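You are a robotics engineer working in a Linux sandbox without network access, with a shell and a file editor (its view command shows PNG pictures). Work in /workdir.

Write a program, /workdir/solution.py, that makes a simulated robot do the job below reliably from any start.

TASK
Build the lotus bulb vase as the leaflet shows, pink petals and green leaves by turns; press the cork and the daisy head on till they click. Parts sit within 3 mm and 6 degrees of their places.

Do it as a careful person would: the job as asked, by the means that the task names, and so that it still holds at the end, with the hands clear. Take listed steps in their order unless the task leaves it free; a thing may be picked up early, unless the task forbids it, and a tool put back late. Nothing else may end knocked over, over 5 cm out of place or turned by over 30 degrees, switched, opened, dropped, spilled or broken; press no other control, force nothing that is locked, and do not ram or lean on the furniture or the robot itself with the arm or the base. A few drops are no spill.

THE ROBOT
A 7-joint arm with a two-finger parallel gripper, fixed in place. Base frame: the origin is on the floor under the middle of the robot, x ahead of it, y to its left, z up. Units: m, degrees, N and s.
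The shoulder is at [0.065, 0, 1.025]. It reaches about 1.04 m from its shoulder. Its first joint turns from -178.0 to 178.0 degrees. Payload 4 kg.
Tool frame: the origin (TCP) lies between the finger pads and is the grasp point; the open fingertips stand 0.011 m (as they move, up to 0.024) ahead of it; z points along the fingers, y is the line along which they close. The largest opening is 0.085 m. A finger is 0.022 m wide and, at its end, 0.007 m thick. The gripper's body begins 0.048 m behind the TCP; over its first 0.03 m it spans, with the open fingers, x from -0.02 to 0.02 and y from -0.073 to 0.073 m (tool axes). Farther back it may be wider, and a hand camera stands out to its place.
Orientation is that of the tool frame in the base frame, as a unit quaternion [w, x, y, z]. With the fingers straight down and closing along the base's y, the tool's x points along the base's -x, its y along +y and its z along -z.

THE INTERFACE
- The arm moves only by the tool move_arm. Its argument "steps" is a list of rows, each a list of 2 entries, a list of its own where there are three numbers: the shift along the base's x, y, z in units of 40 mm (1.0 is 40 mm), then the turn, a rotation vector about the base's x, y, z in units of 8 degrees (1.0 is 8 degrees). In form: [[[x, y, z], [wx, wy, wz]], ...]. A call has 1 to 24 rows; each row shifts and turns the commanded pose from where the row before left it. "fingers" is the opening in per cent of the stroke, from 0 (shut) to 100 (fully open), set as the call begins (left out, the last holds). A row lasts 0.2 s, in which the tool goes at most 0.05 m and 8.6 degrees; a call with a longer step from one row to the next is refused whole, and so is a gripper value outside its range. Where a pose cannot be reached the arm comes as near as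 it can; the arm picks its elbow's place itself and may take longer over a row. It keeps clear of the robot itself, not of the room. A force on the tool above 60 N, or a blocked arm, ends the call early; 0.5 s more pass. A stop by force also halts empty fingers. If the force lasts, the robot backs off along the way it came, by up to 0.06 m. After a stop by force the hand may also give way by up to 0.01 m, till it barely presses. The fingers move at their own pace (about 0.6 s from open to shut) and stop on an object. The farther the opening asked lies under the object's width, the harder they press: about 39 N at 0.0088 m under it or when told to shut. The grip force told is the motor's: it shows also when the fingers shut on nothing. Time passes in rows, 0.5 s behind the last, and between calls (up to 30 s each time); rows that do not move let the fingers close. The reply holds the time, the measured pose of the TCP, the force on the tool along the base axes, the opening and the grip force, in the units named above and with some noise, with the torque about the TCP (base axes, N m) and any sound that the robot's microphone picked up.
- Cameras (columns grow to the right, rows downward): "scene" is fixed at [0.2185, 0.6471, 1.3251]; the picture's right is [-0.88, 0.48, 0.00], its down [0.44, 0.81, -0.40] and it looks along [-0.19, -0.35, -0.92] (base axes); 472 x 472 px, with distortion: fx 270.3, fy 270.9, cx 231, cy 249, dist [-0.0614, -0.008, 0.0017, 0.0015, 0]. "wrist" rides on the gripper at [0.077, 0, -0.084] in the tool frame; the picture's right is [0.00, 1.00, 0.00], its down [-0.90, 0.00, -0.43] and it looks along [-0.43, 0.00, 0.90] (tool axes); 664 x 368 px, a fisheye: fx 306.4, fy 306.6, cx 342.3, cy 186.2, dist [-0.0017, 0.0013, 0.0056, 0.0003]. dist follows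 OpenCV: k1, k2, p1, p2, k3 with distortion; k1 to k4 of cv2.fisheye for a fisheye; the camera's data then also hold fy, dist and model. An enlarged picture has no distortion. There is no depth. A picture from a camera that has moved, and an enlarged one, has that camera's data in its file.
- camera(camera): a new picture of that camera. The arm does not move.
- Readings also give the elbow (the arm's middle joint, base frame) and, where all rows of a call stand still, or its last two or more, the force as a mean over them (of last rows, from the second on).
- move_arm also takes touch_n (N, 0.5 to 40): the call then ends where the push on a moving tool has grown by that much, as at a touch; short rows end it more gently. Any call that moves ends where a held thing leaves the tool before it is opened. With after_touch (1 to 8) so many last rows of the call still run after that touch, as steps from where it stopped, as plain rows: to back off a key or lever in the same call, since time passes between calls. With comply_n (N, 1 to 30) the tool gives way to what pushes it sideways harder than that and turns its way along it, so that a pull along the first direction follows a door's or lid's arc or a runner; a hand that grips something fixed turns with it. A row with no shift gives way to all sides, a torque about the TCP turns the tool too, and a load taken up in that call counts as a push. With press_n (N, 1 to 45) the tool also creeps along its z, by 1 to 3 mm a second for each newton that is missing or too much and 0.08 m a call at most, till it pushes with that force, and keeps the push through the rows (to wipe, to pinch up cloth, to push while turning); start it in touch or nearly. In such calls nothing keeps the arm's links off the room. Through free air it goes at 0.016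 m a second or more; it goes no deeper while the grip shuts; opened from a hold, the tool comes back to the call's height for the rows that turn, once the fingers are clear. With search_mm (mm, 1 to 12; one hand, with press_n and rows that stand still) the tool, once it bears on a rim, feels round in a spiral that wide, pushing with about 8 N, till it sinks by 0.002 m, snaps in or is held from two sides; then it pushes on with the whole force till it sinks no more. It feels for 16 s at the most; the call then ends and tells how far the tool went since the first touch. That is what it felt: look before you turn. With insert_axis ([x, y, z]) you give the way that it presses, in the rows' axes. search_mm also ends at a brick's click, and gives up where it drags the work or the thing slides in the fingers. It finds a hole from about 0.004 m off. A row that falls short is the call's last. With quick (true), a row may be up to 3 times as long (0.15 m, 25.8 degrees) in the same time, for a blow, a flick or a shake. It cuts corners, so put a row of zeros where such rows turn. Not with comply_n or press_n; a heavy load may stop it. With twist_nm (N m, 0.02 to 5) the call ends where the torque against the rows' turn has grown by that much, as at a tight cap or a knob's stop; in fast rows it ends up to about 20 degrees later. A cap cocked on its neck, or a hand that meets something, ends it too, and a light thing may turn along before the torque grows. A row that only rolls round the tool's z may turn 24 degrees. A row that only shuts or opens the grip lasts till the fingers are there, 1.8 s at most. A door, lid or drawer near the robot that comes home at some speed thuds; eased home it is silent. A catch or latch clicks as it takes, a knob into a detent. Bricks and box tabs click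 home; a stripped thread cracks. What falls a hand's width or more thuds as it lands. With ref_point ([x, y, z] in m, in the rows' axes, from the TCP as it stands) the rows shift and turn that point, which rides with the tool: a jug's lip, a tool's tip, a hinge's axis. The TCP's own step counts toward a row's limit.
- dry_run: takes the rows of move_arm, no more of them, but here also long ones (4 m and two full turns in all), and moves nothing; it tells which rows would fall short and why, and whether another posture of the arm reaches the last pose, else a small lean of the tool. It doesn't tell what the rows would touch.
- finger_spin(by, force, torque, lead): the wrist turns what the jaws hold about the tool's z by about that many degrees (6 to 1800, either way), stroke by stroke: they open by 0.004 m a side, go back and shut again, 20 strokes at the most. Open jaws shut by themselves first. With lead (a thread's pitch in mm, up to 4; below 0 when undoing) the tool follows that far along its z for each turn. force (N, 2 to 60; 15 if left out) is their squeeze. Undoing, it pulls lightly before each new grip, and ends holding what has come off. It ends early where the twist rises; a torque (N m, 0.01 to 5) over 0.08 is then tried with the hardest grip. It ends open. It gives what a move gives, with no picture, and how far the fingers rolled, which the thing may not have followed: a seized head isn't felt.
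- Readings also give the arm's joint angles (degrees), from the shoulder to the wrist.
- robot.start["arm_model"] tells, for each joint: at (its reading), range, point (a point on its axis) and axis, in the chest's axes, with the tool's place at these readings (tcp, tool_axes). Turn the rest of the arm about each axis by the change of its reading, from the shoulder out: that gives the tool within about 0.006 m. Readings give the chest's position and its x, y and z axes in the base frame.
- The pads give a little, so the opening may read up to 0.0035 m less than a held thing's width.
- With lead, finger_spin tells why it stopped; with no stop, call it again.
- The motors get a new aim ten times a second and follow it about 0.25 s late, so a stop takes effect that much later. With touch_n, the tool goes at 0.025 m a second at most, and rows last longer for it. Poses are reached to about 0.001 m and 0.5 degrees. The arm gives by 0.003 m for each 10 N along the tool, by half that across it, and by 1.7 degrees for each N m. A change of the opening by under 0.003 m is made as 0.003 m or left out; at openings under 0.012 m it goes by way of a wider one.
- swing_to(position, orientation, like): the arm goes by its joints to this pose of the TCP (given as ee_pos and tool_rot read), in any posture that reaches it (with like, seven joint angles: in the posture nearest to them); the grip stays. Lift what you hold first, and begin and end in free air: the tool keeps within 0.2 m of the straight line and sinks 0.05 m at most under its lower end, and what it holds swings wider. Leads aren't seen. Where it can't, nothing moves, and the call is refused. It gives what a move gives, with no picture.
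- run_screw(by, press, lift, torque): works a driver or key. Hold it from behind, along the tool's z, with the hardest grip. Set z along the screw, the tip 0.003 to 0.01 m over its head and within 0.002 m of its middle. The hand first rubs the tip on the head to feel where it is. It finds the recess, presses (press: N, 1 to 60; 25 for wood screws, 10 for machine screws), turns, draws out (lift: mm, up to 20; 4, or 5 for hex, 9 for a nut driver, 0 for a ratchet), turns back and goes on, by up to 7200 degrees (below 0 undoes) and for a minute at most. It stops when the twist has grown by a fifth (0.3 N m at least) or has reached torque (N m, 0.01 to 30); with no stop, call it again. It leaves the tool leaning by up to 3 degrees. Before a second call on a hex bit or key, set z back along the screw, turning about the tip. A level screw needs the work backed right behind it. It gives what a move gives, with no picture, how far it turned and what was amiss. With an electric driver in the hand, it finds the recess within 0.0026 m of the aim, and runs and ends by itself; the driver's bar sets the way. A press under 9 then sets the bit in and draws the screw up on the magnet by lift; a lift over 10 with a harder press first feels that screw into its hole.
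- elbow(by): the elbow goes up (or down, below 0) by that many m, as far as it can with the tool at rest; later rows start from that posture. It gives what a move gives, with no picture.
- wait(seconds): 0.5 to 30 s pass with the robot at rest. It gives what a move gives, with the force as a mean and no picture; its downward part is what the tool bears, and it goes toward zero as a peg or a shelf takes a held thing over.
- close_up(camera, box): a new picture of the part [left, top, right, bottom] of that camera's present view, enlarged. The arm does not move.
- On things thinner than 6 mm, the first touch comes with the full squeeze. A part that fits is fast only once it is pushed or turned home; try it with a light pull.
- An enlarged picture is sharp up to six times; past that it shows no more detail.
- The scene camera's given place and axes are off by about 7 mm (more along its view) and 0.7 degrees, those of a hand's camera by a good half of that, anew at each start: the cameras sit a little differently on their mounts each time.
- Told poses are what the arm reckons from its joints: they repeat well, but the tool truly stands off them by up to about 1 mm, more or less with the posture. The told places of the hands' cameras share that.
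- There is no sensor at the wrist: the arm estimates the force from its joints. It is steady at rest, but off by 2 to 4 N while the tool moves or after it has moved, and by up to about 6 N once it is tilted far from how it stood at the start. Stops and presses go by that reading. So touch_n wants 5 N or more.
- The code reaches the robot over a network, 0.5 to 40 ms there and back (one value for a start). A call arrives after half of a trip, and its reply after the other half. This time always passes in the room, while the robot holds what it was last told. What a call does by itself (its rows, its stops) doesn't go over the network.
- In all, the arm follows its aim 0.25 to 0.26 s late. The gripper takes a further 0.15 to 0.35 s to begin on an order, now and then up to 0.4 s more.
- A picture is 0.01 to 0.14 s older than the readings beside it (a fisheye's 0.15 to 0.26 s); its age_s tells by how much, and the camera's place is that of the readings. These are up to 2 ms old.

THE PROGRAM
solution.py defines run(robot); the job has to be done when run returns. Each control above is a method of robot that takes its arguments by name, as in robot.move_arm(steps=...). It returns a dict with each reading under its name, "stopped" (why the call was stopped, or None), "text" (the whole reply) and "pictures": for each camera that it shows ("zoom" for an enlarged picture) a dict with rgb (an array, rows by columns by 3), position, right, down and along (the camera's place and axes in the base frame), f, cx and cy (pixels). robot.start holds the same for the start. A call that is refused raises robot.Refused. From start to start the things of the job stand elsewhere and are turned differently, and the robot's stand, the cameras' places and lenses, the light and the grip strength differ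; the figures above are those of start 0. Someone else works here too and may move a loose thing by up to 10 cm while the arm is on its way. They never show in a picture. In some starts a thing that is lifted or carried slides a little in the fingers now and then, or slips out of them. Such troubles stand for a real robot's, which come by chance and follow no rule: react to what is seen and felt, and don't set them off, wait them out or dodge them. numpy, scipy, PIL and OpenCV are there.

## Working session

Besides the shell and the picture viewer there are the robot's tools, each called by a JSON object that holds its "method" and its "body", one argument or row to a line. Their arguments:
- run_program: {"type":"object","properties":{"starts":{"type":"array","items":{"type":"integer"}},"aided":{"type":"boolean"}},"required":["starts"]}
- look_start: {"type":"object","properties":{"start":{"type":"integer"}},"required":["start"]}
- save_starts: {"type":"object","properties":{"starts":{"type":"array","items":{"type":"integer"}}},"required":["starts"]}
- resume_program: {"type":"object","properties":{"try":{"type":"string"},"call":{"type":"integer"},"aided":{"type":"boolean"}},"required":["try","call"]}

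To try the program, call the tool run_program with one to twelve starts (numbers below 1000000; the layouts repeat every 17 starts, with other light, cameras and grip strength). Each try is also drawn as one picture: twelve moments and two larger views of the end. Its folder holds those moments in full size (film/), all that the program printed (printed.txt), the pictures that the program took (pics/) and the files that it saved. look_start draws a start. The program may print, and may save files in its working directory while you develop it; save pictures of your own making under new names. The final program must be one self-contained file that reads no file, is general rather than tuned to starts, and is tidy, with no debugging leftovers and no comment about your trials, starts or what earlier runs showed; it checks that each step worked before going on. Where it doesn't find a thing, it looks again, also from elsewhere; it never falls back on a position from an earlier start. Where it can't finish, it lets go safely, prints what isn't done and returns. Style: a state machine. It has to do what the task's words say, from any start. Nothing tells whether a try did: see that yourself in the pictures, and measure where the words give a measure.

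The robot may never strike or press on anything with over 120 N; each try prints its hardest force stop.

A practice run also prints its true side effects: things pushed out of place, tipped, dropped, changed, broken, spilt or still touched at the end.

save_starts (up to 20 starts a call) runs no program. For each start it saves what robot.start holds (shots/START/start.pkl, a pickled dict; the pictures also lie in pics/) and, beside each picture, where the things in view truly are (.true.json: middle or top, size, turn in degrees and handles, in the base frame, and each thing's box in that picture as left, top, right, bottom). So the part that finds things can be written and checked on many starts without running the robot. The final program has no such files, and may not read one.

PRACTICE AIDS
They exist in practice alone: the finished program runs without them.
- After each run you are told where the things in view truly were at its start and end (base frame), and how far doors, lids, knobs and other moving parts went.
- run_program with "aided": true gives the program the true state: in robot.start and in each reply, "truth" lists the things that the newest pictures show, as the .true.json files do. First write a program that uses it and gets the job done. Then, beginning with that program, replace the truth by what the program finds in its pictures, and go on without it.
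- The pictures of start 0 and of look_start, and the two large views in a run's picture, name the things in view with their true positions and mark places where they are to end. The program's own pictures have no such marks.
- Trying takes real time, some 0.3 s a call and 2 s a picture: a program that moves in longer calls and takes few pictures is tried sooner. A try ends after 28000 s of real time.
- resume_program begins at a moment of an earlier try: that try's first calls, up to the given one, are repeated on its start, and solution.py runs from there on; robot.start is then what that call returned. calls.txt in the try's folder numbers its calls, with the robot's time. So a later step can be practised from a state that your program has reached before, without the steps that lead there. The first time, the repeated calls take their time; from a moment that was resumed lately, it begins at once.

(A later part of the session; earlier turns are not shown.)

```bash
cd /workdir && cat src/65_lookout.py src/50_scene.py
```

```text
# ----------------------------------------------------------------------------------- lookout

class Match(namedtuple("Match", "merit support pose")):
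    """A fitted pose, how well colours and edges agree with it roughly, and the share of its outline that is met exactly."""

    @property
    def score(self):
        return self.merit + 0.5 * self.support

    @property
    def convincing(self):
        return self.score > 0.72 and self.support > 0.37

    @property
    def certain(self):
        return self.merit > Lookout.SURE and self.support > 0.8


class Lookout:
    """Takes the camera about to find things, and keeps the scene up to date."""
    SURE, FAINT = 0.72, 0.42  # merits
    PRESENT = 0.55  # the score that is enough for a part that is expected there
    # How a part may have turned (degrees) and slid (mm along the tool's x and z) between the pads.
    SLIDES = ([(0, x, z) for x, z in sorted(product((0, 4, -4, 8, -8), (0, 4, -4, 8)), key=length)] +
              [(angle, x, z) for angle in (-7, 7, -15, 15) for x, z in ((0, 0), (0, 4), (0, -4), (4, 0), (-4, 0), (0, 8))])

    def __init__(self, planner):
        self.planner, self.arm, self.camera, self.scene = planner, planner.arm, planner.camera, planner.scene
        self.white = None

    def perch(self, bearing):
        """A high pose of the hand that overlooks the table."""
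        return frame(hand_turn(bearing, tipped(bearing + 180, 30)), self.arm.shoulder + 0.47 * heading(bearing) + 0.095 * UP)

    def overview(self, bearing):
        self.planner.travel(self.perch(bearing))
        self.arm.rest()
        return self.camera.wide()

    def view(self, points, radius, distance, slant, avoid=(), skip=()):
        points = np.reshape(points, (-1, 3))
        self.planner.travel(self.planner.viewpoint(points, distance, slant, avoid, skip))
        self.arm.rest()
        return self.camera.zoom(points.mean(0), radius)

    def find_disc(self):
        """Sweeps the table until the disc shows; returns the overview that has it."""
        heights = self.arm.shoulder[2] - np.arange(0.16, 0.34, 0.015)
        for bearing in (45, 15, 75, -15, 105):
            wide = self.overview(bearing)
            rough = spot_disc(wide, self.arm.shoulder + 0.58 * heading(bearing), 0.32, heights).pose
            if rough is None:
                continue
            close = self.camera.zoom(origin(rough), 0.11)
            merit, pose = spot_disc(close, origin(rough), 0.13, rough[2, 3] + np.arange(-0.03, 0.031, 0.006))
            if merit > 1.3:
                pose = fit(DISC, pose, [close], (5, 5, 7.6, 0.01, 0.01, 3), reaches=(5, 3, 1.5, 1))[0]
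                self.set_disc(pose)
                self.white = np.median(wide.sample(wide.project(place(pose, circle(35 * MM, 0, 5 * MM)[0]))), 0)
                return wide
        raise Setback("the disc is nowhere to be seen")

    def set_disc(self, pose):
        self.scene.disc.pose, self.scene.table = pose, pose[2, 3] - Disc.THICKNESS

    def find_fixtures(self, overviews):
        scene = self.scene
        scene.leaflet.pose = spot_leaflet(overviews, scene, self.white, self.arm.shoulder).pose
        for board, sighting in zip(scene.boards, spot_boards(overviews, scene, self.white)):
            board.pose = sighting.pose

    def calibrate(self):
        """Looks at the disc from all round, which tells where the camera sits and where the disc is.

        The farthest slot becomes the first, a petal's, since the hand has more room to lean with a petal.
        """
        disc, shots, sightings = self.scene.disc, [], []
        for _ in range(5):
            shot = self.view(origin(disc.pose), 0.09, 0.25, 33, [shot.eye for shot in shots], (disc,))
            merit, rough = spot_disc(shot, origin(disc.pose), 0.11, disc.pose[2, 3] + np.arange(-0.012, 0.013, 0.006))
            if merit < 1.3:
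                raise Setback("the disc is not where it was")
            shots.append(shot)
            sightings.append(fit(DISC, DISC.twin(rough, disc.pose), [shot], (5, 5, 6, 3, 3, 3), reaches=(4, 3, 1.5, 0.5, 0.3))[0])
        pose = self.camera.calibrate(shots, sightings)
        self.set_disc(DISC.twin(pose, yawed(azimuth(origin(pose) - self.arm.shoulder))))

    def survey(self):
        scene = self.scene
        overviews = [self.find_disc()]
        bearing = azimuth(origin(scene.disc.pose) - self.arm.shoulder)
        overviews += [self.overview(bearing + aside) for aside in (22, -25)]
        self.find_fixtures(overviews)
        self.calibrate()
        self.find_fixtures(overviews)
        sticks, trimmings = (board.pose for board in scene.boards)
        shots = [self.view(place(sticks, 0.03 * UP), 0.15, 0.36, 25)]
        shots.append(self.view(place(sticks, 0.03 * UP), 0.15, 0.36, 25, [shots[0].eye]))
        shots += [self.view(place(trimmings, [x, y, 0.01]), 0.15, 0.36, 15)
                  for x, y in ((-0.08, -0.08), (0.08, -0.08), (0.08, 0.14), (-0.08, 0.14))]
        for board, near in zip(scene.boards, (shots[:2], shots[2:])):
            board.pose = refit_board(board, near).pose
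        self.enter(shots)

    def enter(self, shots):
        """Gives the parts the best sightings in these pictures as their places, and doubtful ones as leads."""
        scene = self.scene
        sketches = [Sketch(shot, scene, self.white) for shot in shots]
        for large in (True, False):
            missing = {part.shape: part for part in scene.parts if part.pose is None and (part.shape is BULB) == large}
            found = [(merit, shape, pose) for shape, part in missing.items() for sketch in sketches
                     for merit, pose in sketch.sightings(part) if merit > self.FAINT]
            for merit, shape, pose in sorted(found, key=first, reverse=True):
                taken = any(length(shape.middle(pose) - other.shape.middle(other.pose)) < 0.012
                            for other in scene.parts if other.pose is not None)
                unplaced = [part for part in scene.parts if part.shape is shape and part.pose is None and part.last is None]
                if unplaced and not taken:
                    unplaced[0].pose, unplaced[0].last = (pose, None) if merit > self.SURE else (None, pose)

    def search(self, part, leads):
        """Follows these leads (each a list of poses near one spot), and then looks ever farther over the table."""
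        board = self.scene.boards[0 if isinstance(part.shape, Stick) else 1]
        around = part.shape.middle(leads[-1][0]) if leads else origin(board.pose)
        studied = np.zeros((0, 3))
        for lead in chain(leads, self.leads(part, around)):
            middle = part.shape.middle(lead[0])
            if (length(studied - middle) > 0.025).all():
                studied = np.r_[studied, [middle]]
                best = self.study(part, lead)
                if best.score > self.FAINT and length(part.shape.middle(best.pose) - middle) > 0.02:
                    closer = self.study(part, [best.pose])
                    best = closer if closer.convincing else best
                if best.convincing:
                    part.pose = self.scene.settled(part.shape, best.pose)
                    return
        raise Lost(f"the {part.name} is nowhere to be seen")

    def leads(self, part, around):
        """Sweeps the table outwards from a point, and yields what looks somewhat like the part."""
        scene = self.scene
        grid = np.r_[around[:2], scene.table + 0.015] + 0.17 * np.array(list(product(range(-4, 5), range(-4, 5), [0])))
        reach = length((grid - self.arm.shoulder)[:, :2])
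        spots = grid[(reach > 0.28) & (reach < 0.95) & (length(grid - origin(scene.disc.pose)) < 0.55)]
        visits = sorted(product(spots, (15, 32)), key=lambda visit: length(visit[0] - around) + visit[1] / 100)
        for spot, slant in visits[:40]:
            with suppress(Setback):
                sketch = Sketch(self.view(spot, 0.14, 0.34, slant), scene, self.white)
                yield from ([pose] for merit, pose in sorted(sketch.sightings(part), key=first)[:-3:-1] if merit > self.FAINT)

    def study(self, part, guesses):
        """Looks at a spot from three sides, and fits the part there however it may lie or lean."""
        scene, shape = self.scene, part.shape
        middle, points, shots = shape.middle(guesses[0]), place(guesses[0], shape.balls[:, :3]), []
        for _ in range(3):
            with suppress(Setback):
                shots.append(self.view(points, 0.075, 0.25, 28, [shot.eye for shot in shots], (part,)))
        if len(shots) < 2:
            return Match(0.0, 0.0, guesses[0])
        sketches = [Sketch(shot, scene, self.white) for shot in shots]
        guesses = guesses + [pose for sketch in sketches for _, pose in sketch.sightings(part, middle, 0.06)]
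        slack, reaches = (4, 4, 4, 8, 8, 10), (5, 4, 3, 2, 1.5, 1, 0.7)
        best = self.match(part, shots, guesses, slack, reaches=reaches)
        if not best.certain:
            others = (stick_poses(sketches, part, middle) if isinstance(shape, Stick) else
                      tumbled_poses(sketches, part, shape.middle(best.pose)))
            best = self.match(part, shots, [best.pose] + others, slack, reaches=reaches)
        return best

    def confirm(self, part):
        """Measures a loose part anew from close by; False if it is not there."""
        middle = part.shape.middle(part.pose)
        self.arm.rest()
        shot = self.camera.zoom(middle, part.shape.extent() + 0.015)
        slack, about = (2, 2, 0.4, 1, 1, 3), frame(origin=middle)
        best = self.match(part, [shot], [part.pose], slack, about)
        if not best.certain:
            others = [pose for _, pose in Sketch(shot, self.scene, self.white, middle).sightings(part, middle)]
            best = self.match(part, [shot], [part.pose] + others, slack, about)
        if best.convincing:
            part.pose = self.scene.settled(part.shape, best.pose)
        return best.convincing

    def in_view(self, part):
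        """The share of a part's outline that the fingers and the other things leave in view."""
        hand, eye = self.arm.pose, origin(self.arm.pose @ self.camera.mount)
        points = place(part.pose, part.shape.outline(place(inverse(part.pose), eye))[0])
        clear = self.camera.past_fingers(place(inverse(hand), points), self.arm.opening)
        return np.mean(clear & ~self.scene.screen(part)(points, eye))

    def measure(self, part, guesses, slack):
        """Fits a part from where the hand is; a stick, which may be hidden or show end-on, from its side as well."""
        pose, radius, stick = guesses[0], part.shape.extent() + 0.008, isinstance(part.shape, Stick)
        shots = [self.camera.zoom(part.shape.middle(pose), radius)] if not stick or self.in_view(part) > 0.5 else []
        if stick:
            avoid = [place(pose, 0.25 * UP)] + [shot.eye for shot in shots]
            shots.append(self.view(place(pose, part.shape.balls[:, :3]), radius, 0.25, 28, avoid, (part,)))
        return self.match(part, shots, guesses, slack)

    def measure_base(self, base, point):
        """Fits the disc by its free slots, or a board by its edges and then its slots; either may have been nudged."""
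        screen, mouths = self.scene.screen(base), self.scene.free_mouths(base)
        shot = self.camera.zoom(point, 0.07 if base is self.scene.disc else 0.11)
        best = Sighting(1.0, base.pose) if base is self.scene.disc else refit_board(base, [shot], screen)
        if mouths and len(shot.outline(Slots(mouths), best.pose, screen)[0]) >= 15:
            steps, turns = (range(-12, 13, 4), range(-20, 21, 4)) if base is self.scene.disc else ([0], ())
            best = refit(Slots(mouths), best.pose, [shot], steps, turns, (2, 2, 0.3, 0.1, 0.1, 1), (3, 2, 1, 0.5, 0.3), screen)
        return best

    def measure_held(self, part, held):
        """How a part sits in the fingers: as it was taken unless the pictures show that it slid or turned."""
        arm, start = self.arm, self.arm.aim
        box = self.camera.box(part.shape.middle(arm.pose @ held), part.shape.extent() + 0.008)
        arm.follow([shifted(start, 5 * MM * (start[:3, 1] - axis_of(start)) + 5 * MM * UP)], step=4 * MM)
        echo = self.camera.enlarge(box)
        arm.follow([start], step=4 * MM)
        shot = self.camera.enlarge(box)
        shot.echoes.append(echo.image)
        twist = np.r_[0, 0, 0, 12 * np.abs(axis_of(held))] * isinstance(part.shape, Stick)
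        best = self.match(part, [shot], [arm.pose @ held], twist + (2, 0.4, 0.15, 1, 1 if twist.any() else 3, 3), arm.pose)
        if not best.certain:
            pivot = frame(origin=(fingertip(arm.opening) - 8 * MM) * UP)
            slides = [pivot @ frame(turn([0, 1, 0], angle), [x * MM, 0, z * MM]) @ inverse(pivot) for angle, x, z in self.SLIDES]
            guesses = [held @ yawed(angle) for angle in part.shape.spins] + [slide @ held for slide in slides]
            slid = self.match(part, [shot], [arm.pose @ guess for guess in guesses], twist + (3, 0.4, 3, 1, 6, 4), arm.pose)
            best = slid if slid.score > best.score + 0.1 else best
        return best

    def match(self, part, shots, guesses, slack, about=None, reaches=(3, 2, 1, 0.5, 0.3)):
        """Fits a part to pictures, trying one guess after another until it shows well."""
        scene = self.scene
        sketches = [Sketch(shot, scene, self.white, part.shape.middle(guesses[0])) for shot in shots]
        screen, best = scene.screen(part), Match(0.0, 0.0, guesses[0])
        for guess in guesses:
            shape = scene.showing(part.shape, guess)
            pose, support = fit(shape, guess, shots, slack, about, screen, reaches)
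            merit = np.mean([sketch.merits(shape, pose, scene.table, screen=screen)[0] for sketch in sketches])
            buried = place(pose, shape.balls[:, :3])[:, 2].min() < scene.table - 4 * MM
            if not buried and Match(merit, support, pose).score > best.score + 0.04:
                best = Match(merit, support, pose)
            if best.certain:
                break
        return best


# ------------------------------------------------------------------------------------- scene

class Thing:
    """Something on the table; while its place is unknown `pose` is None, and `last` is where it may be."""

    def __init__(self, name, shape, pose=None):
        self.name, self.shape, self.pose, self.last = name, shape, pose, None

    def forget(self):
        if self.pose is not None:
            self.pose, self.last = None, self.pose

    def balls(self):
        return place_balls(self.pose, self.shape.balls)

    def solids(self):
        return [planes @ inverse(self.pose) for planes in self.shape.solids]


def depth_in(planes, points):
    """How far points are outside a convex solid; below zero they are inside it."""
    return (points @ planes[:, :3].T + planes[:, 3]).max(-1)


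class Scene:
    """The table and everything known to be on it."""
    NEAR, BATCH = 0.02, 100

    def __init__(self, table):
        self.table, self.ground = table, Thing("table", Shape(), frame())
        self.disc, self.leaflet = Thing("disc", DISC), Thing("leaflet", Leaflet())
        self.boards = [Thing("petal board", PETAL_BOARD), Thing("trimmings board", TRIMMINGS_BOARD)]
        self.parts = [Thing(name, shape) for name, shape in
                      [("large ring", LARGE_RING), ("bulb", BULB), ("small ring", SMALL_RING), ("cork", CORK)] +
                      4 * [("petal", PETAL)] + 4 * [("leaf", LEAF)] + [("stem", STEM), ("daisy", DAISY)]]

    def known(self, skip=()):
        return [thing for thing in [self.disc, self.leaflet] + self.boards + self.parts
                if thing.pose is not None and thing not in skip]

    def floor(self, points):
        """The height of the table, board, holder or disc under each point."""
        height = np.full(points.shape[:-1], self.table)
        for thing in self.known([self.leaflet]):
            for planes in thing.solids():
                over = depth_in(planes[:-1], points) < 0
                height = np.where(over, np.maximum(height, -planes[-1, 3]), height)
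        return height

    def inland(self, points):
        """How far points are behind the boards' near sides, which lie along the table's edge."""
        axes = np.array([thing.pose[:3, 1] for thing in [self.leaflet] + self.boards])
        away = unit(np.sign(axes @ axes[0]) @ axes)
        return points @ away - min(origin(board.pose) @ away for board in self.boards) + 0.13

    def sunk(self, shape, pose):
        """How far the shape reaches into what is under it."""
        balls = place_balls(pose, shape.balls)
        return (self.floor(balls[:, :3]) + balls[:, 3] - balls[:, 2]).max()

    def dropped(self, shape, pose):
        """The pose moved up or down until the shape rests on what is under it."""
        return shifted(pose, UP * self.sunk(shape, pose))

    def laid(self, shape, pose):
        """The pose turned and lowered into the nearest way of resting on a level floor."""
        middle = frame(origin=shape.middle(pose))
        ups = np.array([resting(0, tilt, twist + angle)[2] for tilt, twist, sunk in shape.rests if not sunk for angle in shape.turns])
        up = pose[:3, :3] @ ups[(ups @ pose[2, :3]).argmax()]
        return self.dropped(shape, middle @ frame(swing(up, UP)) @ inverse(middle) @ pose)

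    def settled(self, shape, pose):
        """The pose made to rest exactly on what is under it, if it nearly does so."""
        laid = self.laid(shape, pose)
        return laid if gap(laid, pose)[1] < 4 and length(shape.middle(laid) - shape.middle(pose)) < 2.5 * MM else pose

    def room_for(self, part, pose):
        """The gap between a part at this pose and the nearest other part."""
        balls = place_balls(pose, part.shape.balls)
        others = np.concatenate([thing.balls() for thing in self.known([part])])
        return np.min(length(balls[:, None, :3] - others[:, :3]) - balls[:, 3:] - others[:, 3], initial=self.NEAR)

    def showing(self, shape, pose):
        """The shape without the part of it that stands in a slot."""
        sunk = round(self.sunk(shape, pose) / MM)
        return shape.above(sunk if sunk > 3 and tilt_of(pose) < 35 else 0)

    def free_mouths(self, base):
        """The slots of a thing that no part stands in or lies on."""
        taken = np.concatenate([thing.balls() for thing in self.known()] + [np.zeros((0, 4))])[:, :3]
        return [mouth for mouth in base.shape.mouths if (length(taken - place(base.pose, origin(mouth))) > 6 * MM).all()]

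    def screen(self, *skip):
        """A test for which points the other things hide from an eye."""
        balls = np.concatenate([thing.balls() for thing in self.known(skip)] + [np.zeros((0, 4))])
        balls[:, 3] = np.maximum(balls[:, 3] + 0.5 * MM, 3 * MM)
        solids = [planes for thing in self.known(skip + (self.leaflet,)) for planes in thing.solids()]

        def hidden(points, eye):
            sight, middles = unit(points - eye), balls[:, :3] - eye
            ahead = sight @ middles.T
            crossed = (middles ** 2).sum(1) - ahead ** 2 < balls[:, 3] ** 2
            behind = (crossed & (ahead > 0) & (ahead < length(points - eye)[:, None] + balls[:, 3] - 2 * MM)).any(1)
            for planes, back in product(solids, (0, 5 * MM, 12 * MM)):
                behind |= depth_in(planes, points - back * sight) < -0.5 * MM
            return behind
        return hidden

    def claims(self, path, part):
        """Whether a line of sight ends on the leaflet, on the bulb or on another part of the same kind."""
        for thing in self.known([part]):
            if thing is self.leaflet and depth_in(thing.solids()[0], path).min() < -Leaflet.MARGIN:
                return True
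            if thing.shape in (BULB, part.shape):
                balls = thing.balls()
                if (length(path[:, None] - balls[:, :3]) - np.maximum(balls[:, 3], 4 * MM)).min() < 0:
                    return True
        return False

    def gaps(self, hands, opening, skip=(), load=np.zeros((0, 4))):
        """For each hand pose, the gap from the hand and its load to the table and to each thing."""
        if len(hands) > self.BATCH:
            return np.concatenate([self.gaps(hands[at:at + self.BATCH], opening, skip, load) for at in range(0, len(hands), self.BATCH)])
        body = np.r_[beads(hand_dots(opening), 0), load]
        points = body[:, :3] @ hands[:, :3, :3].transpose(0, 2, 1) + origin(hands)[:, None]
        radii = np.broadcast_to(body[:, 3], points.shape[:2])
        columns = [(points[..., 2] - radii).min(1) - self.table]
        for thing in self.known(skip):
            nearest = np.full(len(hands), self.NEAR)
            for planes in thing.solids():
                low = points[..., 2] - radii < self.NEAR - planes[-1, 3]
                np.minimum.at(nearest, np.nonzero(low)[0], depth_in(planes, points[low]) - radii[low])
            if len(thing.shape.balls):
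                nearest = np.minimum(nearest, self.ball_gaps(thing.balls(), hands, opening, load))
            columns.append(nearest)
        return np.stack(columns, 1)

    def ball_gaps(self, balls, hands, opening, load):
        middle = balls[:, :3].mean(0)
        balls = np.r_[[[*middle, (length(balls[:, :3] - middle) + balls[:, 3]).max()]], balls]
        local = np.concatenate([(balls[:, :3] - origin(hands)[:, None]) @ hands[:, :3, :3],
                                np.broadcast_to(balls[:, 3:], (len(hands), len(balls), 1))], 2)

        def gaps(some):
            nearest = box_gaps(some, opening).min(-1)
            if len(load):
                nearest = np.minimum(nearest, (length(some[..., None, :3] - load[:, :3]) - load[:, 3]).min(-1) - some[..., 3])
            return nearest

        nearest = np.full(len(hands), self.NEAR)
        close = gaps(local[:, 0]) < self.NEAR
        if close.any():
            nearest[close] = gaps(local[close, 1:]).min(1)
        return nearest
```

```bash
cd /workdir && cat src/55_finder.py; cat tmp/study_off.py
```

```text
# ------------------------------------------------------------------------------------ finding

Sighting = namedtuple("Sighting", "merit pose")


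def likeness(rgb, white, colour):
    """From 0 to 1, how well each pixel lies in a colour's ranges."""
    red, green, blue = np.moveaxis(np.log((rgb + 6) / (white + 6)), -1, 0)
    margins = [np.minimum(value - low, high - value) / softness
               for value, (low, high), softness in zip((red - green, green - blue, green), colour, (0.04, 0.06, 0.2))]
    return np.clip(0.5 + np.min(margins, 0), 0, 1).astype(np.float32)


class Map:
    """Pictures laid out on a level plane, seen from above; rows run along the base's y."""

    def __init__(self, shots, middle, half, step):
        self.step = step
        offsets = np.arange(-half, half, step)
        self.points = middle + np.stack([*np.meshgrid(offsets, offsets), np.zeros((len(offsets),) * 2)], -1)
        weights, total = 1e-6, 0.0
        for shot in shots:
            pixels = shot.project(self.points)
            weight = shot.sample(pixels, shot.unhidden()) * (0.3 / length(self.points - shot.eye)) ** 6
            weights, total = weights + weight, total + weight[..., None] * shot.sample(pixels)
        self.seen = (weights > 2e-6).astype(np.float32)
        self.rgb = (total / weights[..., None]).astype(np.float32)

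    def stencil(self, half):
        offsets = np.arange(-int(half / self.step), int(half / self.step) + 1) * self.step
        return np.stack([*np.meshgrid(offsets, offsets), np.zeros((len(offsets),) * 2)], -1)

    @staticmethod
    def mean(image, weights):
        return cv2.filter2D(image, -1, (weights / np.abs(weights).sum()).astype(np.float32), borderType=cv2.BORDER_CONSTANT)

    def best_stamp(self, image, patches, yaws, allowed=1.0):
        """Where a set of rectangles (x0, x1, y0, y1, sign) matches an image best."""
        signed, best = (2 * image - 1) * self.seen, Sighting(-np.inf, None)
        stencil = self.stencil(np.abs(patches)[:, :4].max() * 1.45)
        for yaw in yaws:
            x, y, _ = np.moveaxis(stencil @ turn(UP, yaw), -1, 0)
            inside = [(x > x0) & (x < x1) & (y > y0) & (y < y1) for x0, x1, y0, y1, _ in patches]
            merit = allowed * self.mean(signed, sum(patch[4] * mask / mask.sum() for patch, mask in zip(patches, inside)))
            if merit.max() > best.merit:
                best = Sighting(merit.max(), yawed(yaw, self.points.reshape(-1, 3)[merit.argmax()]))
        return best


def spot_disc(shot, middle, half, heights):
    """The place that looks most like eight dark slots on an even face."""
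    best = Sighting(0.0, None)
    for height in heights:
        above = Map([shot], np.r_[middle[:2], height], half, 2 * MM)
        dark, stencil = darkness(above.rgb), above.stencil(Disc.RADIUS)
        off = np.abs(length(stencil) - Disc.SLOT_RADIUS)
        ring, face = np.exp(-0.5 * (off / (1.5 * MM)) ** 2), (off > 6 * MM) & (off < 20 * MM)
        wave = [above.mean(dark, ring * part(np.radians(8 * azimuth(stencil)))) for part in (np.cos, np.sin)]
        rough = np.sqrt(np.maximum(above.mean(dark ** 2, face) - above.mean(dark, face) ** 2, 0))
        merit = np.hypot(*wave) / (rough + 0.1) * (above.mean(above.seen, face) > 0.9)
        at = np.unravel_index(merit.argmax(), merit.shape)
        if merit[at] > best.merit:
            best = Sighting(merit[at], yawed(np.degrees(np.arctan2(wave[1][at], wave[0][at])) / 8, above.points[at]))
    return best


def spot_rim(shots, pose, half):
    """The circle of the disc's size near a pose that has the most edges along it, whatever stands inside it."""
    maps, edges = [Map([shot], origin(pose), half, MM) for shot in shots], 0.0
    for above in maps:
        down, right = np.gradient(cv2.GaussianBlur(darkness(above.rgb), (0, 0), 1.0))
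        edges += (right + 1j * down) ** 2 / (right ** 2 + down ** 2 + 0.02 ** 2) * cv2.erode(above.seen, np.ones((9, 9)))
    stencil = maps[0].stencil(Disc.RADIUS + 3 * MM)
    ring = np.exp(-0.5 * ((length(stencil) - Disc.RADIUS) / MM) ** 2 + 2j * np.radians(azimuth(stencil)))
    merit = (Map.mean(edges.real, ring.real) + Map.mean(edges.imag, ring.imag)) / len(maps)
    return Sighting(merit.max(), frame(pose[:3, :3], maps[0].points.reshape(-1, 3)[merit.argmax()]))


def refit(shape, pose, shots, steps, turns, slack, reaches, screen=None):
    """The best fit of a level thing that may be off a pose by one of these steps (mm) or turns."""
    best = Sighting(0.0, pose)
    guesses = [shifted(pose, [x * MM, y * MM, 0]) for x, y in sorted(product(steps, repeat=2), key=length)]
    for guess in guesses + [pose @ yawed(angle) for angle in turns]:
        found, support = fit(shape, guess, shots, slack, screen=screen, reaches=reaches)
        best = Sighting(support, found) if support > best.merit + 0.05 else best
        if best.merit > 0.8:
            break
    return best


def refit_board(board, shots, screen=None):
    return refit(board.shape, board.pose, shots, (-8, 0, 8), (), (5, 5, 0.1, 0.01, 0.01, 2), (6, 4, 2, 1), screen)


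def spot_boards(shots, scene, white):
    """Two patches of pale wood are fitted by their outer edges, and then told apart by their holders."""
    above = Map(shots, origin(scene.disc.pose) + (Board.THICKNESS * MM - Disc.THICKNESS) * UP, 0.6, 4 * MM)
    wood, allowed = likeness(above.rgb, white, PALE_WOOD), 1.0
    patches = [(-0.12, 0.12, -0.12, 0.12, 4), (-0.15, -0.13, -0.12, 0.12, -1), (0.13, 0.15, -0.12, 0.12, -1),
               (-0.12, 0.12, -0.15, -0.13, -1), (-0.12, 0.12, 0.13, 0.15, -1)]
    found = []
    for _ in scene.boards:
        rough = above.best_stamp(wood, patches, range(0, 90, 3), allowed).pose
        allowed = allowed * (length(above.points - origin(rough)) > 0.22)
        guesses, slack = [along(rough @ yawed(yaw), -Board.THICKNESS * MM) for yaw in (0, 90)], (8, 8, 0.1, 0.01, 0.01, 3)
        for steps in ((-8, 0, 8), range(-60, 61, 20)):
            bare = max((refit(Board([]), guess, shots, steps, (-4, 4), slack, (12, 8, 4, 2, 1)) for guess in guesses), key=first)
            if bare.merit > 0.8:
                break
        turned = [bare.pose, bare.pose @ yawed(180)]
        found.append([max((fit(board.shape, guess, shots, slack, reaches=(4, 2, 1))[::-1] for guess in turned), key=first)
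                      for board in scene.boards])
    straight, crossed = (found[0][0], found[1][1]), (found[1][0], found[0][1])
    return [Sighting(*result) for result in max(straight, crossed, key=lambda pair: pair[0][0] + pair[1][0])]


def spot_leaflet(shots, scene, white, shoulder):
    """The leaflet stands behind the disc and faces the robot."""
    middle = origin(scene.disc.pose) - Disc.THICKNESS * UP
    above = Map(shots, middle, 0.6, 4 * MM)
    away, half = azimuth(middle - shoulder), Leaflet.WIDTH / 2
    patches = [(-half, half, 0, 0.03, 3), (-half, half, -0.02, 0, -3),
               (-half - 0.03, -half, -0.01, 0.015, -1), (half, half + 0.03, -0.01, 0.015, -1)]
    rough = above.best_stamp(likeness(above.rgb, white, WHITE), patches, away - 90 + np.arange(-45, 46, 2.5),
                             (above.points - middle) @ heading(away) > 0)
    pose, _ = fit(scene.leaflet.shape, rough.pose, shots, (10, 10, 0.1, 0.01, 0.01, 2), reaches=(12, 8, 4, 2, 1))
    return Sighting(rough.merit, pose)


class Sketch:
    """A shot reduced to what the search for parts needs: colours, and the directions of its edges."""
    PIXELS_PER_METRE = 2000

    def __init__(self, shot, scene, white, middle=None):
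        self.shot, self.scene = shot, scene
        self.scale = shot.scale(shot.at_height(shot.size / 2, scene.table + 0.025) if middle is None else middle)
        self.shrink = min(1.0, self.PIXELS_PER_METRE / self.scale)
        rgb = cv2.resize(shot.image, None, fx=self.shrink, fy=self.shrink, interpolation=cv2.INTER_AREA)
        dx, dy = (cv2.Sobel(np.log(rgb + 25), -1, *order) / 8 for order in ((1, 0), (0, 1)))
        tensor = np.stack([(dx * dx - dy * dy).sum(2), (2 * dx * dy).sum(2), (dx * dx + dy * dy).sum(2)], -1)
        self.grain = cv2.GaussianBlur(tensor[..., :2] / (tensor[..., 2:] + 0.002), (0, 0), 1.3)
        self.colour = lru_cache(None)(lambda colour: likeness(rgb, white, colour))

    def read(self, image, pixels):
        return self.shot.sample((pixels + 0.5) * self.shrink - 0.5, image)

    def seeds(self, shape):
        """Pixels round which the shape's first colour gathers, as a patch or as a ring; on that colour, a ring of edges."""
        inner, outer, share = shape.patch
        distance = length(np.moveaxis(np.mgrid[-75:76, -75:76], 0, -1)) / (self.shrink * self.scale * MM)
        colour = self.colour(shape.marks[0][0])
        patch = (distance >= inner) * (distance < outer) * (1 - 0.5 * (distance / outer) ** 2)
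        gathered = Map.mean(colour, patch) if not inner else np.maximum(*[
            Map.mean(image, patch) - Map.mean(image, distance < 0.5 * inner)
            for image in (colour, colour * np.minimum(2 * length(self.grain), 1))])
        spacing = int(2 * max(outer, 12) * MM * self.shrink * self.scale)
        peaks = np.argwhere((gathered == ndimage.maximum_filter(gathered, spacing)) & (gathered > share))
        peaks = peaks[np.argsort(-gathered[tuple(peaks.T)])][:10]
        return (peaks[:, ::-1] + 0.5) / self.shrink - 0.5

    def merits(self, shape, pose, floor, shifts=np.zeros((1, 2)), screen=None):
        """How well the shape's outline and colours match the picture, for each shift of it in pixels."""
        shot = self.shot
        eye = place(inverse(pose), shot.eye)
        points, tangents, _ = shape.outline(eye)
        points, tangents = place(pose, points), tangents @ pose[:3, :3].T
        some = np.nonzero(points[:, 2] > floor - MM)[0][::1 + len(points) // 80 * (len(shifts) > 1)]
        pixels = shot.project(points[some])
        shown = shot.sample(pixels, shot.unhidden())
        if screen is not None:
            shown = shown * ~screen(points[some], shot.eye)
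        tx, ty = unit(shot.project(points[some] + 1e-4 * tangents[some]) - pixels).T
        expected = np.stack([ty * ty - tx * tx, -2 * tx * ty], 1) * shown[:, None]
        edges = np.einsum("spk,pk->s", self.read(self.grain, pixels + shifts[:, None]), expected)
        colours = np.mean([self.read(self.colour(colour), shot.project(place(pose, marks)) + shifts[:, None]).mean(1)
                           for colour, marks in shape.marks_from(eye)], 0)
        return edges / max(shown.sum(), (0.85 if screen is None else 0.25) * len(shown), 1) + 0.3 * colours

    def posed(self, shape, rotation, pixel, floor, sunk):
        """The shape resting at this level, with the middle of its first marks behind a pixel."""
        balls = place_balls(frame(rotation), shape.balls)
        middle = rotation @ shape.marks[0][1].mean(0)
        height = floor - sunk * MM - (balls[:, 2] - balls[:, 3]).min() + middle[2]
        return frame(rotation, self.shot.at_height(pixel, height) - middle)

    def scan(self, shape, rest, pixel, yaws, reach):
        """The best merit, yaw and pixel for one way of resting."""
        tilt, twist, sunk = rest
        floor = self.scene.table + (Board.HOLDER if sunk else Board.THICKNESS) * MM
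        spread = np.arange(-reach, reach + 0.1, 1.2) * MM * self.scale
        shifts, results = np.stack(np.meshgrid(spread, spread), -1).reshape(-1, 2), []
        for yaw in yaws:
            pose = self.posed(shape, resting(yaw, tilt, twist), pixel, floor, sunk)
            merits = self.merits(shape.above(sunk), pose, floor, shifts)
            results.append((merits.max(), yaw, pixel + shifts[merits.argmax()], rest))
        return max(results, key=first)

    def recognise(self, shape, pixel, screen):
        """The resting pose near a seed that explains the picture best."""
        square = azimuth(self.scene.boards[0].pose[:3, 0]) + np.array([0, 180])
        scans = [self.scan(shape, rest, pixel, square if rest[2] else np.arange(0, 360, 12) if rest[0] % 180 else shape.spins, 12)
                 for rest in shape.rests]
        sightings = [Sighting(0.0, None)]
        for merit, yaw, at, rest in scans:
            if merit < max(max(scans, key=first)[0] - 0.2, 0.3):
                continue
            _, yaw, at, (tilt, twist, sunk) = self.scan(shape, rest, at, [yaw] if rest[2] else yaw + np.arange(-9, 10, 3), 3.6)
            rotation = resting(yaw, tilt, twist)
            balls = place_balls(self.posed(shape, rotation, at, self.scene.table, 0), shape.balls)
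            low = balls[balls[:, 2] - balls[:, 3] < self.scene.table + 4 * MM, :3]
            for floor in np.unique(self.scene.floor(low[:, None] + core(8, 0)).round(4)):
                if sunk and floor < self.scene.table + 16 * MM:
                    continue
                guess, lean = self.posed(shape, rotation, at, floor, sunk), 2.0 if sunk else 0.7
                about = level(guess) if sunk else frame(origin=place(guess, shape.marks[0][1].mean(0)))
                pose, _ = fit(shape.above(sunk), guess, [self.shot], (3, 3, 0.4, lean, lean, 8), about, screen, (3, 2, 1, 0.5))
                sightings.append(Sighting(self.merits(shape.above(sunk), pose, floor)[0], pose))
        return max(sightings, key=first)

    def sightings(self, part, near=None, within=0.03):
        """Things in the picture that look like this part and are not some other known thing."""
        shot, scene = self.shot, self.scene
        screen, found = scene.screen(part), []
        for pixel in self.seeds(part.shape):
            ray = shot.ray(pixel)
            path = shot.eye + ray * np.linspace(0, (scene.table - shot.eye[2]) / min(ray[2], -0.2), 200)[:, None]
            if (near is None or length(path - near).min() < within) and not scene.claims(path, part):
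                found.append(self.recognise(part.shape, pixel, screen))
        return [sighting for sighting in found if sighting.pose is not None]


def stick_poses(sketches, part, middle):
    """Poses along the long axis of the space in which all pictures show a stick's colour, and level ones near that."""
    scene, colour = sketches[0].scene, part.shape.marks[0][0]
    points = np.r_[middle[:2], scene.table] + 2.5 * MM * np.moveaxis(np.mgrid[-32:32, -32:32, :48], 0, -1)
    filled = np.mean([sketch.read(np.maximum(sketch.colour(colour), sketch.colour(IN_GLARE[colour])), sketch.shot.project(points))
                      for sketch in sketches], 0) > 0.75
    filled &= points[..., 2] > scene.floor(points) - 2 * MM
    for other in scene.known([part]):
        if other.shape in (part.shape, BULB):
            balls = other.balls()
            filled[filled] = (length(points[filled][:, None] - balls[:, :3]) - balls[:, 3]).min(1) > 6 * MM
    lumps = ndimage.label(filled, np.ones((3, 3, 3)))[0]
    if filled.sum() < 20:
        return []
    lump = points[lumps == np.bincount(lumps[filled]).argmax()]
    way, poses = np.linalg.eigh(np.cov(lump.T, bias=True))[1][:, -1], []
    for axis, roll, slide in product((way, -way), (0, 45, 90, 135), (0, -7 * MM, 7 * MM)):
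        rotation = resting(azimuth(axis), between(axis, UP), roll)
        poses.append(frame(rotation, lump.mean(0) + slide * axis - part.shape.middle(frame(rotation))))
    steps = 1.5 * MM * np.array(list(product(range(-18, 19, 2), range(-4, 5), range(-4, 5)))) @ turn(UP, azimuth(way)).T
    lying = [resting(azimuth(way) + yaw, 90, roll) for yaw, roll in product((-6, 0, 6, 174, 180, 186), range(0, 180, 30))]
    return poses + best_poses(sketches, part, lying, lump.mean(0), steps)


def tumbled_poses(sketches, part, middle):
    """Poses near a point, turned any way at all."""
    rotations = [resting(yaw, tilt, twist) for tilt, twist in product(part.shape.tilts, part.shape.spins[::3])
                 for yaw in np.linspace(0, 360, 1 + int(23 * np.sin(np.radians(tilt))), endpoint=False)]
    return best_poses(sketches, part, rotations, middle, 1.5 * MM * np.array(list(product(range(-6, 7), repeat=3))))


def best_poses(sketches, part, rotations, middle, steps):
    """The poses with one of these rotations, and one of these steps off a point, that agree best with all pictures."""
    shape, scene = part.shape, sketches[0].scene
    shifts, found = [sketch.shot.project(middle + steps) - sketch.shot.project(middle) for sketch in sketches], []
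    for rotation in rotations:
        pose = frame(rotation, middle - shape.middle(frame(rotation)))
        merits = sum(sketch.merits(shape, pose, scene.table, shift) for sketch, shift in zip(sketches, shifts))
        found.append(Sighting(merits.max(), shifted(pose, steps[merits.argmax()])))
    return [pose for _, pose in sorted(found, key=first, reverse=True)[:10]]
import sys,re,os; sys.path.insert(0,'/workdir/dev')
from off import *
def cases(runs,names):
    for run in runs:
        if not os.path.exists(run+'/log.txt'): continue
        call=None
        for l in open(run+'/log.txt'):
            if l.startswith('LOCATE'): call=int(re.search(r'#(\d+)',l).group(1))
            m=re.match(r'   study (\w+(?: ring)?) (\w+) ([\d.]+)/([\d.]+) \[([^\]]+)\].* from \[([^\]]+)\] shots \[([^\]]+)\]',l)
            if m and m.group(1) in names and call:
                yield run,call,m.group(1),m.group(2)=='True',float(m.group(3)),float(m.group(4)),np.array(m.group(5).split(),float)/1e3,np.array(m.group(6).split(),float)/1e3,eval('['+m.group(7)+']')
def redo(run,call,name,frm,ns):
    job=job_at(run,call); sc=job.scene
    part=next(p for p in sc.parts if p.name==name and p.pose is None)
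    shots=list(load(run,job.camera.mount,ns).values())
    if shots[0].camera.lens is None: pass
    it=iter(shots); job.lookout.view=lambda *a,**k: next(it,None) or (_ for _ in ()).throw(Setback())
    g=part.last if part.last is not None else frame()
    g=shifted(g,frm-part.shape.middle(g)); M=[]
    m0=job.lookout.match
    job.lookout.match=lambda *a,**k:(M.append(m0(*a,**k)),M[-1])[1]
    t=time.time(); r=job.lookout.study(part,[g]); b=M[-1]
    return r,b,part,shots,time.time()-t
if __name__=='__main__':
    k,n=int(sys.argv[1]),int(sys.argv[2]); ims=[]
    for i,(run,call,name,ok,me,su,mid,frm,ns) in enumerate(cases(sys.argv[3:],('petal','leaf'))):
        if i%n!=k: continue
        try: r,b,part,shots,t=redo(run,call,name,frm,ns)
        except Exception as e: print(run,ns,'ERR',repr(e)[:80]); continue
        print(run[5:],ns[0],name,'was',ok,me,su,'now',r,'%.2f %.2f'%b[:2],'moved %.1f'%(length(part.shape.middle(b.pose)-mid)*1e3),(part.shape.middle(b.pose)*1e3).round(),'tilt %.0f/%.0f'%(tilt_of(b.pose),between(b.pose[:3,0],UP)),'%.0fs'%t,flush=True)
```

```bash
cd /workdir && sed -n 1,200p src/40_shapes.py
```

```text
# ------------------------------------------------------------------------------------ shapes
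# Sizes are written in mm.  Every shape stands on its own z axis.

# The hand's pose in the part's frame, the width held, how awkward it is, and a shift (tool axes) that presses it on the floor.
Grip = namedtuple("Grip", "hand width cost sink", defaults=[np.zeros(3)])

# Colours, as ranges of log(red / green), log(green / blue) and log(green), measured against the disc's white.
PINK = ((0.33, 1.1), (-0.4, 0.04), (-1.8, 0.1))
LEAF_GREEN = ((-2.0, 0.07), (0.8, 3.0), (-1.8, 0.1))
STEM_GREEN = ((-2.5, -0.6), (0.6, 3.0), (-1.8, 0.2))
YELLOW = ((0.08, 0.32), (1.0, 3.5), (-0.9, 0.5))
TAN = ((0.245, 0.46), (0.38, 1.3), (-1.6, 0.1))
SALMON = ((0.18, 0.55), (-0.08, 0.16), (-0.75, 0.5))
WHITE = ((-0.1, 0.09), (-0.12, 0.15), (-1.0, 0.6))
BLACK = ((-1.5, 1.5), (-1.5, 1.5), (-5.0, -1.7))
PALE_WOOD = ((-0.04, 0.32), (0.18, 0.75), (-0.8, 0.5))
IN_GLARE = {PINK: ((0.22, 0.5), (-0.4, -0.05), (-1.0, 0.4)), LEAF_GREEN: ((-2.0, -0.1), (0.15, 1.0), (-1.0, 0.4))}


def pinkness(rgb):
    return (0.5 * (rgb[..., 0] + rgb[..., 2]) - rgb[..., 1]) / (rgb.mean(-1) + 10)


def greenness(rgb):
    return (rgb[..., 1] - 0.7 * rgb[..., 0] - 0.3 * rgb[..., 2]) / (rgb.mean(-1) + 10)


def darkness(rgb):
    return -np.log(rgb.mean(-1) + 20)


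def line(a, b, outward, spacing):
    count = max(1, int(length(b - a) / spacing))
    share = (np.arange(count)[:, None] + 0.5) / count
    return a + share * (b - a), np.tile(unit(b - a), (count, 1)), np.tile(outward, (count, 1))


def circle(radius, height, spacing):
    outward = heading(np.linspace(0, 360, max(12, int(2 * np.pi * radius / spacing)), endpoint=False))
    return radius * outward + height * UP, np.cross(UP, outward), outward


def polygon(corners, spacing):
    """The sides of a level polygon whose corners run anticlockwise."""
    return [line(a, b, unit(np.cross(b - a, UP)), spacing) for a, b in zip(corners, np.roll(corners, -1, 0))]


def joined(pieces):
    return [np.concatenate(column) for column in zip(*pieces)]


def core(radius, *heights):
    """Points in and round the axis, for a shape's marks."""
    return MM * np.concatenate([np.r_[[height * UP], radius * heading(np.arange(0, 360, 60)) + height * UP]
                                for height in heights])


def beads(points, radius):
    return np.c_[points, np.full(len(points), radius)]


def prism(corners):
    """The planes (normal, offset) that bound everything under a level polygon."""
    normals = unit(np.cross(np.roll(corners, -1, 0) - corners, UP))
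    return np.r_[np.c_[normals, -(normals * corners).sum(1)], [[0, 0, 1, -corners[0, 2]]]]


class Shape:
    """What a thing looks like, what room it takes and how it may be held.

    `outline(eye)` gives the edge points seen from a place, their tangents, and directions out of the shape.
    `balls` and `solids` fill it, `turns` leave it the same to the fingers, and `rests` are the ways in which it
    may lie about: its tilt, its turn about its own axis, and how deep it stands in a holder.  From its `topples` it
    falls into a rest.  `marks` are sets of points inside it with the colour that shows there; it is noticed by a
    `patch` of the first colour (inner radius, outer radius, and the least share of it that has this colour).
    """
    tint, marks, patch = None, (), None
    balls, solids = np.zeros((0, 4)), ()
    turns, spins, tilts = np.arange(360), [0], range(0, 181, 15)
    grips, rests, topples, mouths = (), (), (), ()

    def marks_from(self, eye):
        return self.marks

    def above(self, sunk):
        """The shape as it shows when it stands this deep in a holder."""
        return self

    def middle(self, pose):
        return place(pose, 0.5 * (self.balls[:, :3].min(0) + self.balls[:, :3].max(0)))

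    def extent(self):
        return (length(self.balls[:, :3] - self.middle(frame())) + self.balls[:, 3]).max()

    def twin(self, pose, like):
        """Of the poses that differ from `pose` only by one of the shape's turns, the nearest to `like`."""
        twins = pose @ np.array([yawed(angle) for angle in self.turns])
        return twins[(twins[:, :3, :3] * like[:3, :3]).sum((1, 2)).argmax()]

    def allow(self, height, width, depths, pitches, asides=(0,), side=0, cost=0.0):
        """Adds the grips across `width` at this height for which the hand clears the shape."""
        for depth, pitch, aside in product(depths, pitches, asides):
            rotation = turn(UP, side) @ turn([0, 1, 0], pitch) @ hand_turn(0)
            hand = hand_at(rotation, height * MM * UP, fingertip(width * MM) - depth * MM, aside * MM)
            gaps = box_gaps(place_balls(inverse(hand), self.balls), width * MM)
            if gaps[:, :2].min() > -0.6 * MM and gaps[:, 2:].min() > -0.1 * MM:
                awkward = min(abs(pitch) / 45, 1.6) ** 2 + 0.5 * (1 - depth / max(depths)) + abs(aside) / 10
                self.add_grip(hand, width, cost + awkward)

    def add_grip(self, hand, width, cost, sink=np.zeros(3)):
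        """A grip costs more where the camera sees the held part end on, or square from the side."""
        view = between(origin(hand @ NOMINAL_MOUNT), UP)
        self.grips += (Grip(hand, width * MM, cost + np.interp(view, (0, 20, 55, 80), (2, 0, 0, 1.5)), sink),)


class Lathe(Shape):
    """A turned shape, given by (radius, height) from the foot up; `rims` are circles that show as edges."""

    def __init__(self, profile, rims, rests, marks, patch):
        self.profile, self.rests, self.marks, self.patch = np.array(profile) * MM, rests, marks, patch
        self.rims = joined([circle(radius * MM, height * MM, 1.2 * MM) for radius, height in rims])
        corners = np.r_[[[0, self.profile[0, 1]]], self.profile, [[0, self.profile[-1, 1]]]]
        corners = np.insert(corners, 1, 0, axis=1)
        skin = joined([line(a, b, unit(np.cross([0, 1, 0], b - a)), MM) for a, b in zip(corners, corners[1:])])
        self.flanks = [column[np.abs(skin[2][:, 0]) > 0.1] for column in skin]
        middles = np.arange(corners[0, 2] + 2 * MM, corners[-1, 2] - MM, 3 * MM)[:, None] * UP
        inner = np.c_[middles, length(middles[:, None] - skin[0]).min(1)]
        outer = [(r, z) for r, z in rims if (r, z) in profile]
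        self.balls = np.concatenate([inner] + [beads(circle((r - 0.5) * MM, np.clip(z, 0.5, profile[-1][1] - 0.5) * MM,
                                                           4 * MM)[0], 0.5 * MM) for r, z in outer])

    def hides(self, points, eye):
        path = points[:, None] + unit(eye - points)[:, None] * MM * np.geomspace(0.6, 90, 40)[:, None]
        radius = np.interp(path[..., 2], self.profile[:, 1] + 1e-9 * np.arange(len(self.profile)), self.profile[:, 0], 0, 0)
        return (length(path[..., :2]) < radius - 0.08 * MM).any(1)

    def pieces(self, eye):
        points, _, normals = self.flanks
        cosine = ((normals * points).sum(1) - normals[:, 2] * eye[2]) / (normals[:, 0] * length(eye[:2]) + 1e-12)
        edge = np.abs(cosine) < 1
        pieces = [self.rims]
        for sign in (-1, 1):
            outward = heading(azimuth(eye) + sign * np.degrees(np.arccos(cosine[edge])))
            columns = [column[edge, :1] * outward + column[edge, 2:] * UP for column in self.flanks]
            kept = np.unique(np.cumsum(length(np.diff(columns[0], axis=0, prepend=0))) // MM, return_index=True)[1]
            pieces.append([column[kept] for column in columns])
        return pieces

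    def outline(self, eye):
        columns = joined(self.pieces(eye))
        shown = ~self.hides(columns[0], eye)
        return [column[shown] for column in columns]


class Daisy(Lathe):
    """A hub and a boss, with eight flat petals between them."""
    RADIUS, UNDERSIDE, TOP = 28 * MM, 8.9 * MM, 10.4 * MM
    spins, topples = np.arange(0, 45, 5), [(58, 22.5, 0)]

    def __init__(self):
        super().__init__([(7, 0), (7, 10.4), (8.5, 10.4), (8.5, 18.5), (5, 22)], [(7, 0), (8.5, 18.5), (5, 22)],
                         [(0, 0, 0), (27, 22.5, 0), (153, 22.5, 0), (180, 0, 0)],
                         [(WHITE, MM * (21 * heading(np.arange(0, 360, 45)) + 10 * UP)), (YELLOW, core(4, 20))], (14, 26, 0.3))
        side = [(15, 5.5), (19, 7.5), (24.5, 6.75), (28, 3)]
        corners = np.array([(x, -y, 0) for x, y in side] + [(x, y, 0) for x, y in side[::-1]]) * MM
        petals = [place(yawed(45 * k), corners) for k in range(8)]
        self.petals = joined([piece for petal in petals for piece in polygon(petal, 1.6 * MM)[:-1]])
        middle = 0.5 * (self.UNDERSIDE + self.TOP)
        self.balls = np.concatenate([self.balls] + [beads(circle(r * MM, middle, 4 * MM)[0], 0.75 * MM)
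                                                    for r in (12, 17, 22, 27.2)])

    def marks_from(self, eye):
        return self.marks if eye[2] > self.TOP else [self.marks[0], (STEM_GREEN, core(4, 2))]

    def pieces(self, eye):
        points, tangents, outwards = self.petals
        return super().pieces(eye) + [(points + UP * (self.TOP if eye[2] > self.TOP else self.UNDERSIDE), tangents, outwards)]

    def hides(self, points, eye):
        share = (0.5 * (self.UNDERSIDE + self.TOP) - points[:, 2]) / (eye[2] - points[:, 2])
        crossing = points + share[:, None] * (eye - points)
        return super().hides(points, eye) | (share > 0) & (length(crossing[:, :2]) < self.RADIUS)


class Ring(Shape):
    """Pearls with spacers between them; the origin is the ring's middle."""
    rests, spins, tilts = [(0, 0, 0)], np.arange(0, 25, 4), range(0, 61, 10)

    def __init__(self, radius, pearl, count):
        self.radius, self.pearl = radius * MM, pearl * MM
        self.balls = beads(self.radius * heading(np.linspace(0, 360, 2 * count, endpoint=False)), self.pearl)
        self.marks, self.patch = [(WHITE, self.balls[::2, :3])], (radius - pearl, radius + pearl, 0.35)

    def outline(self, eye):
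        middles = self.balls[::2, :3]
        sight = unit(eye - middles)
        tangent = np.cross(UP, middles)
        across = unit(np.cross(tangent, sight))
```

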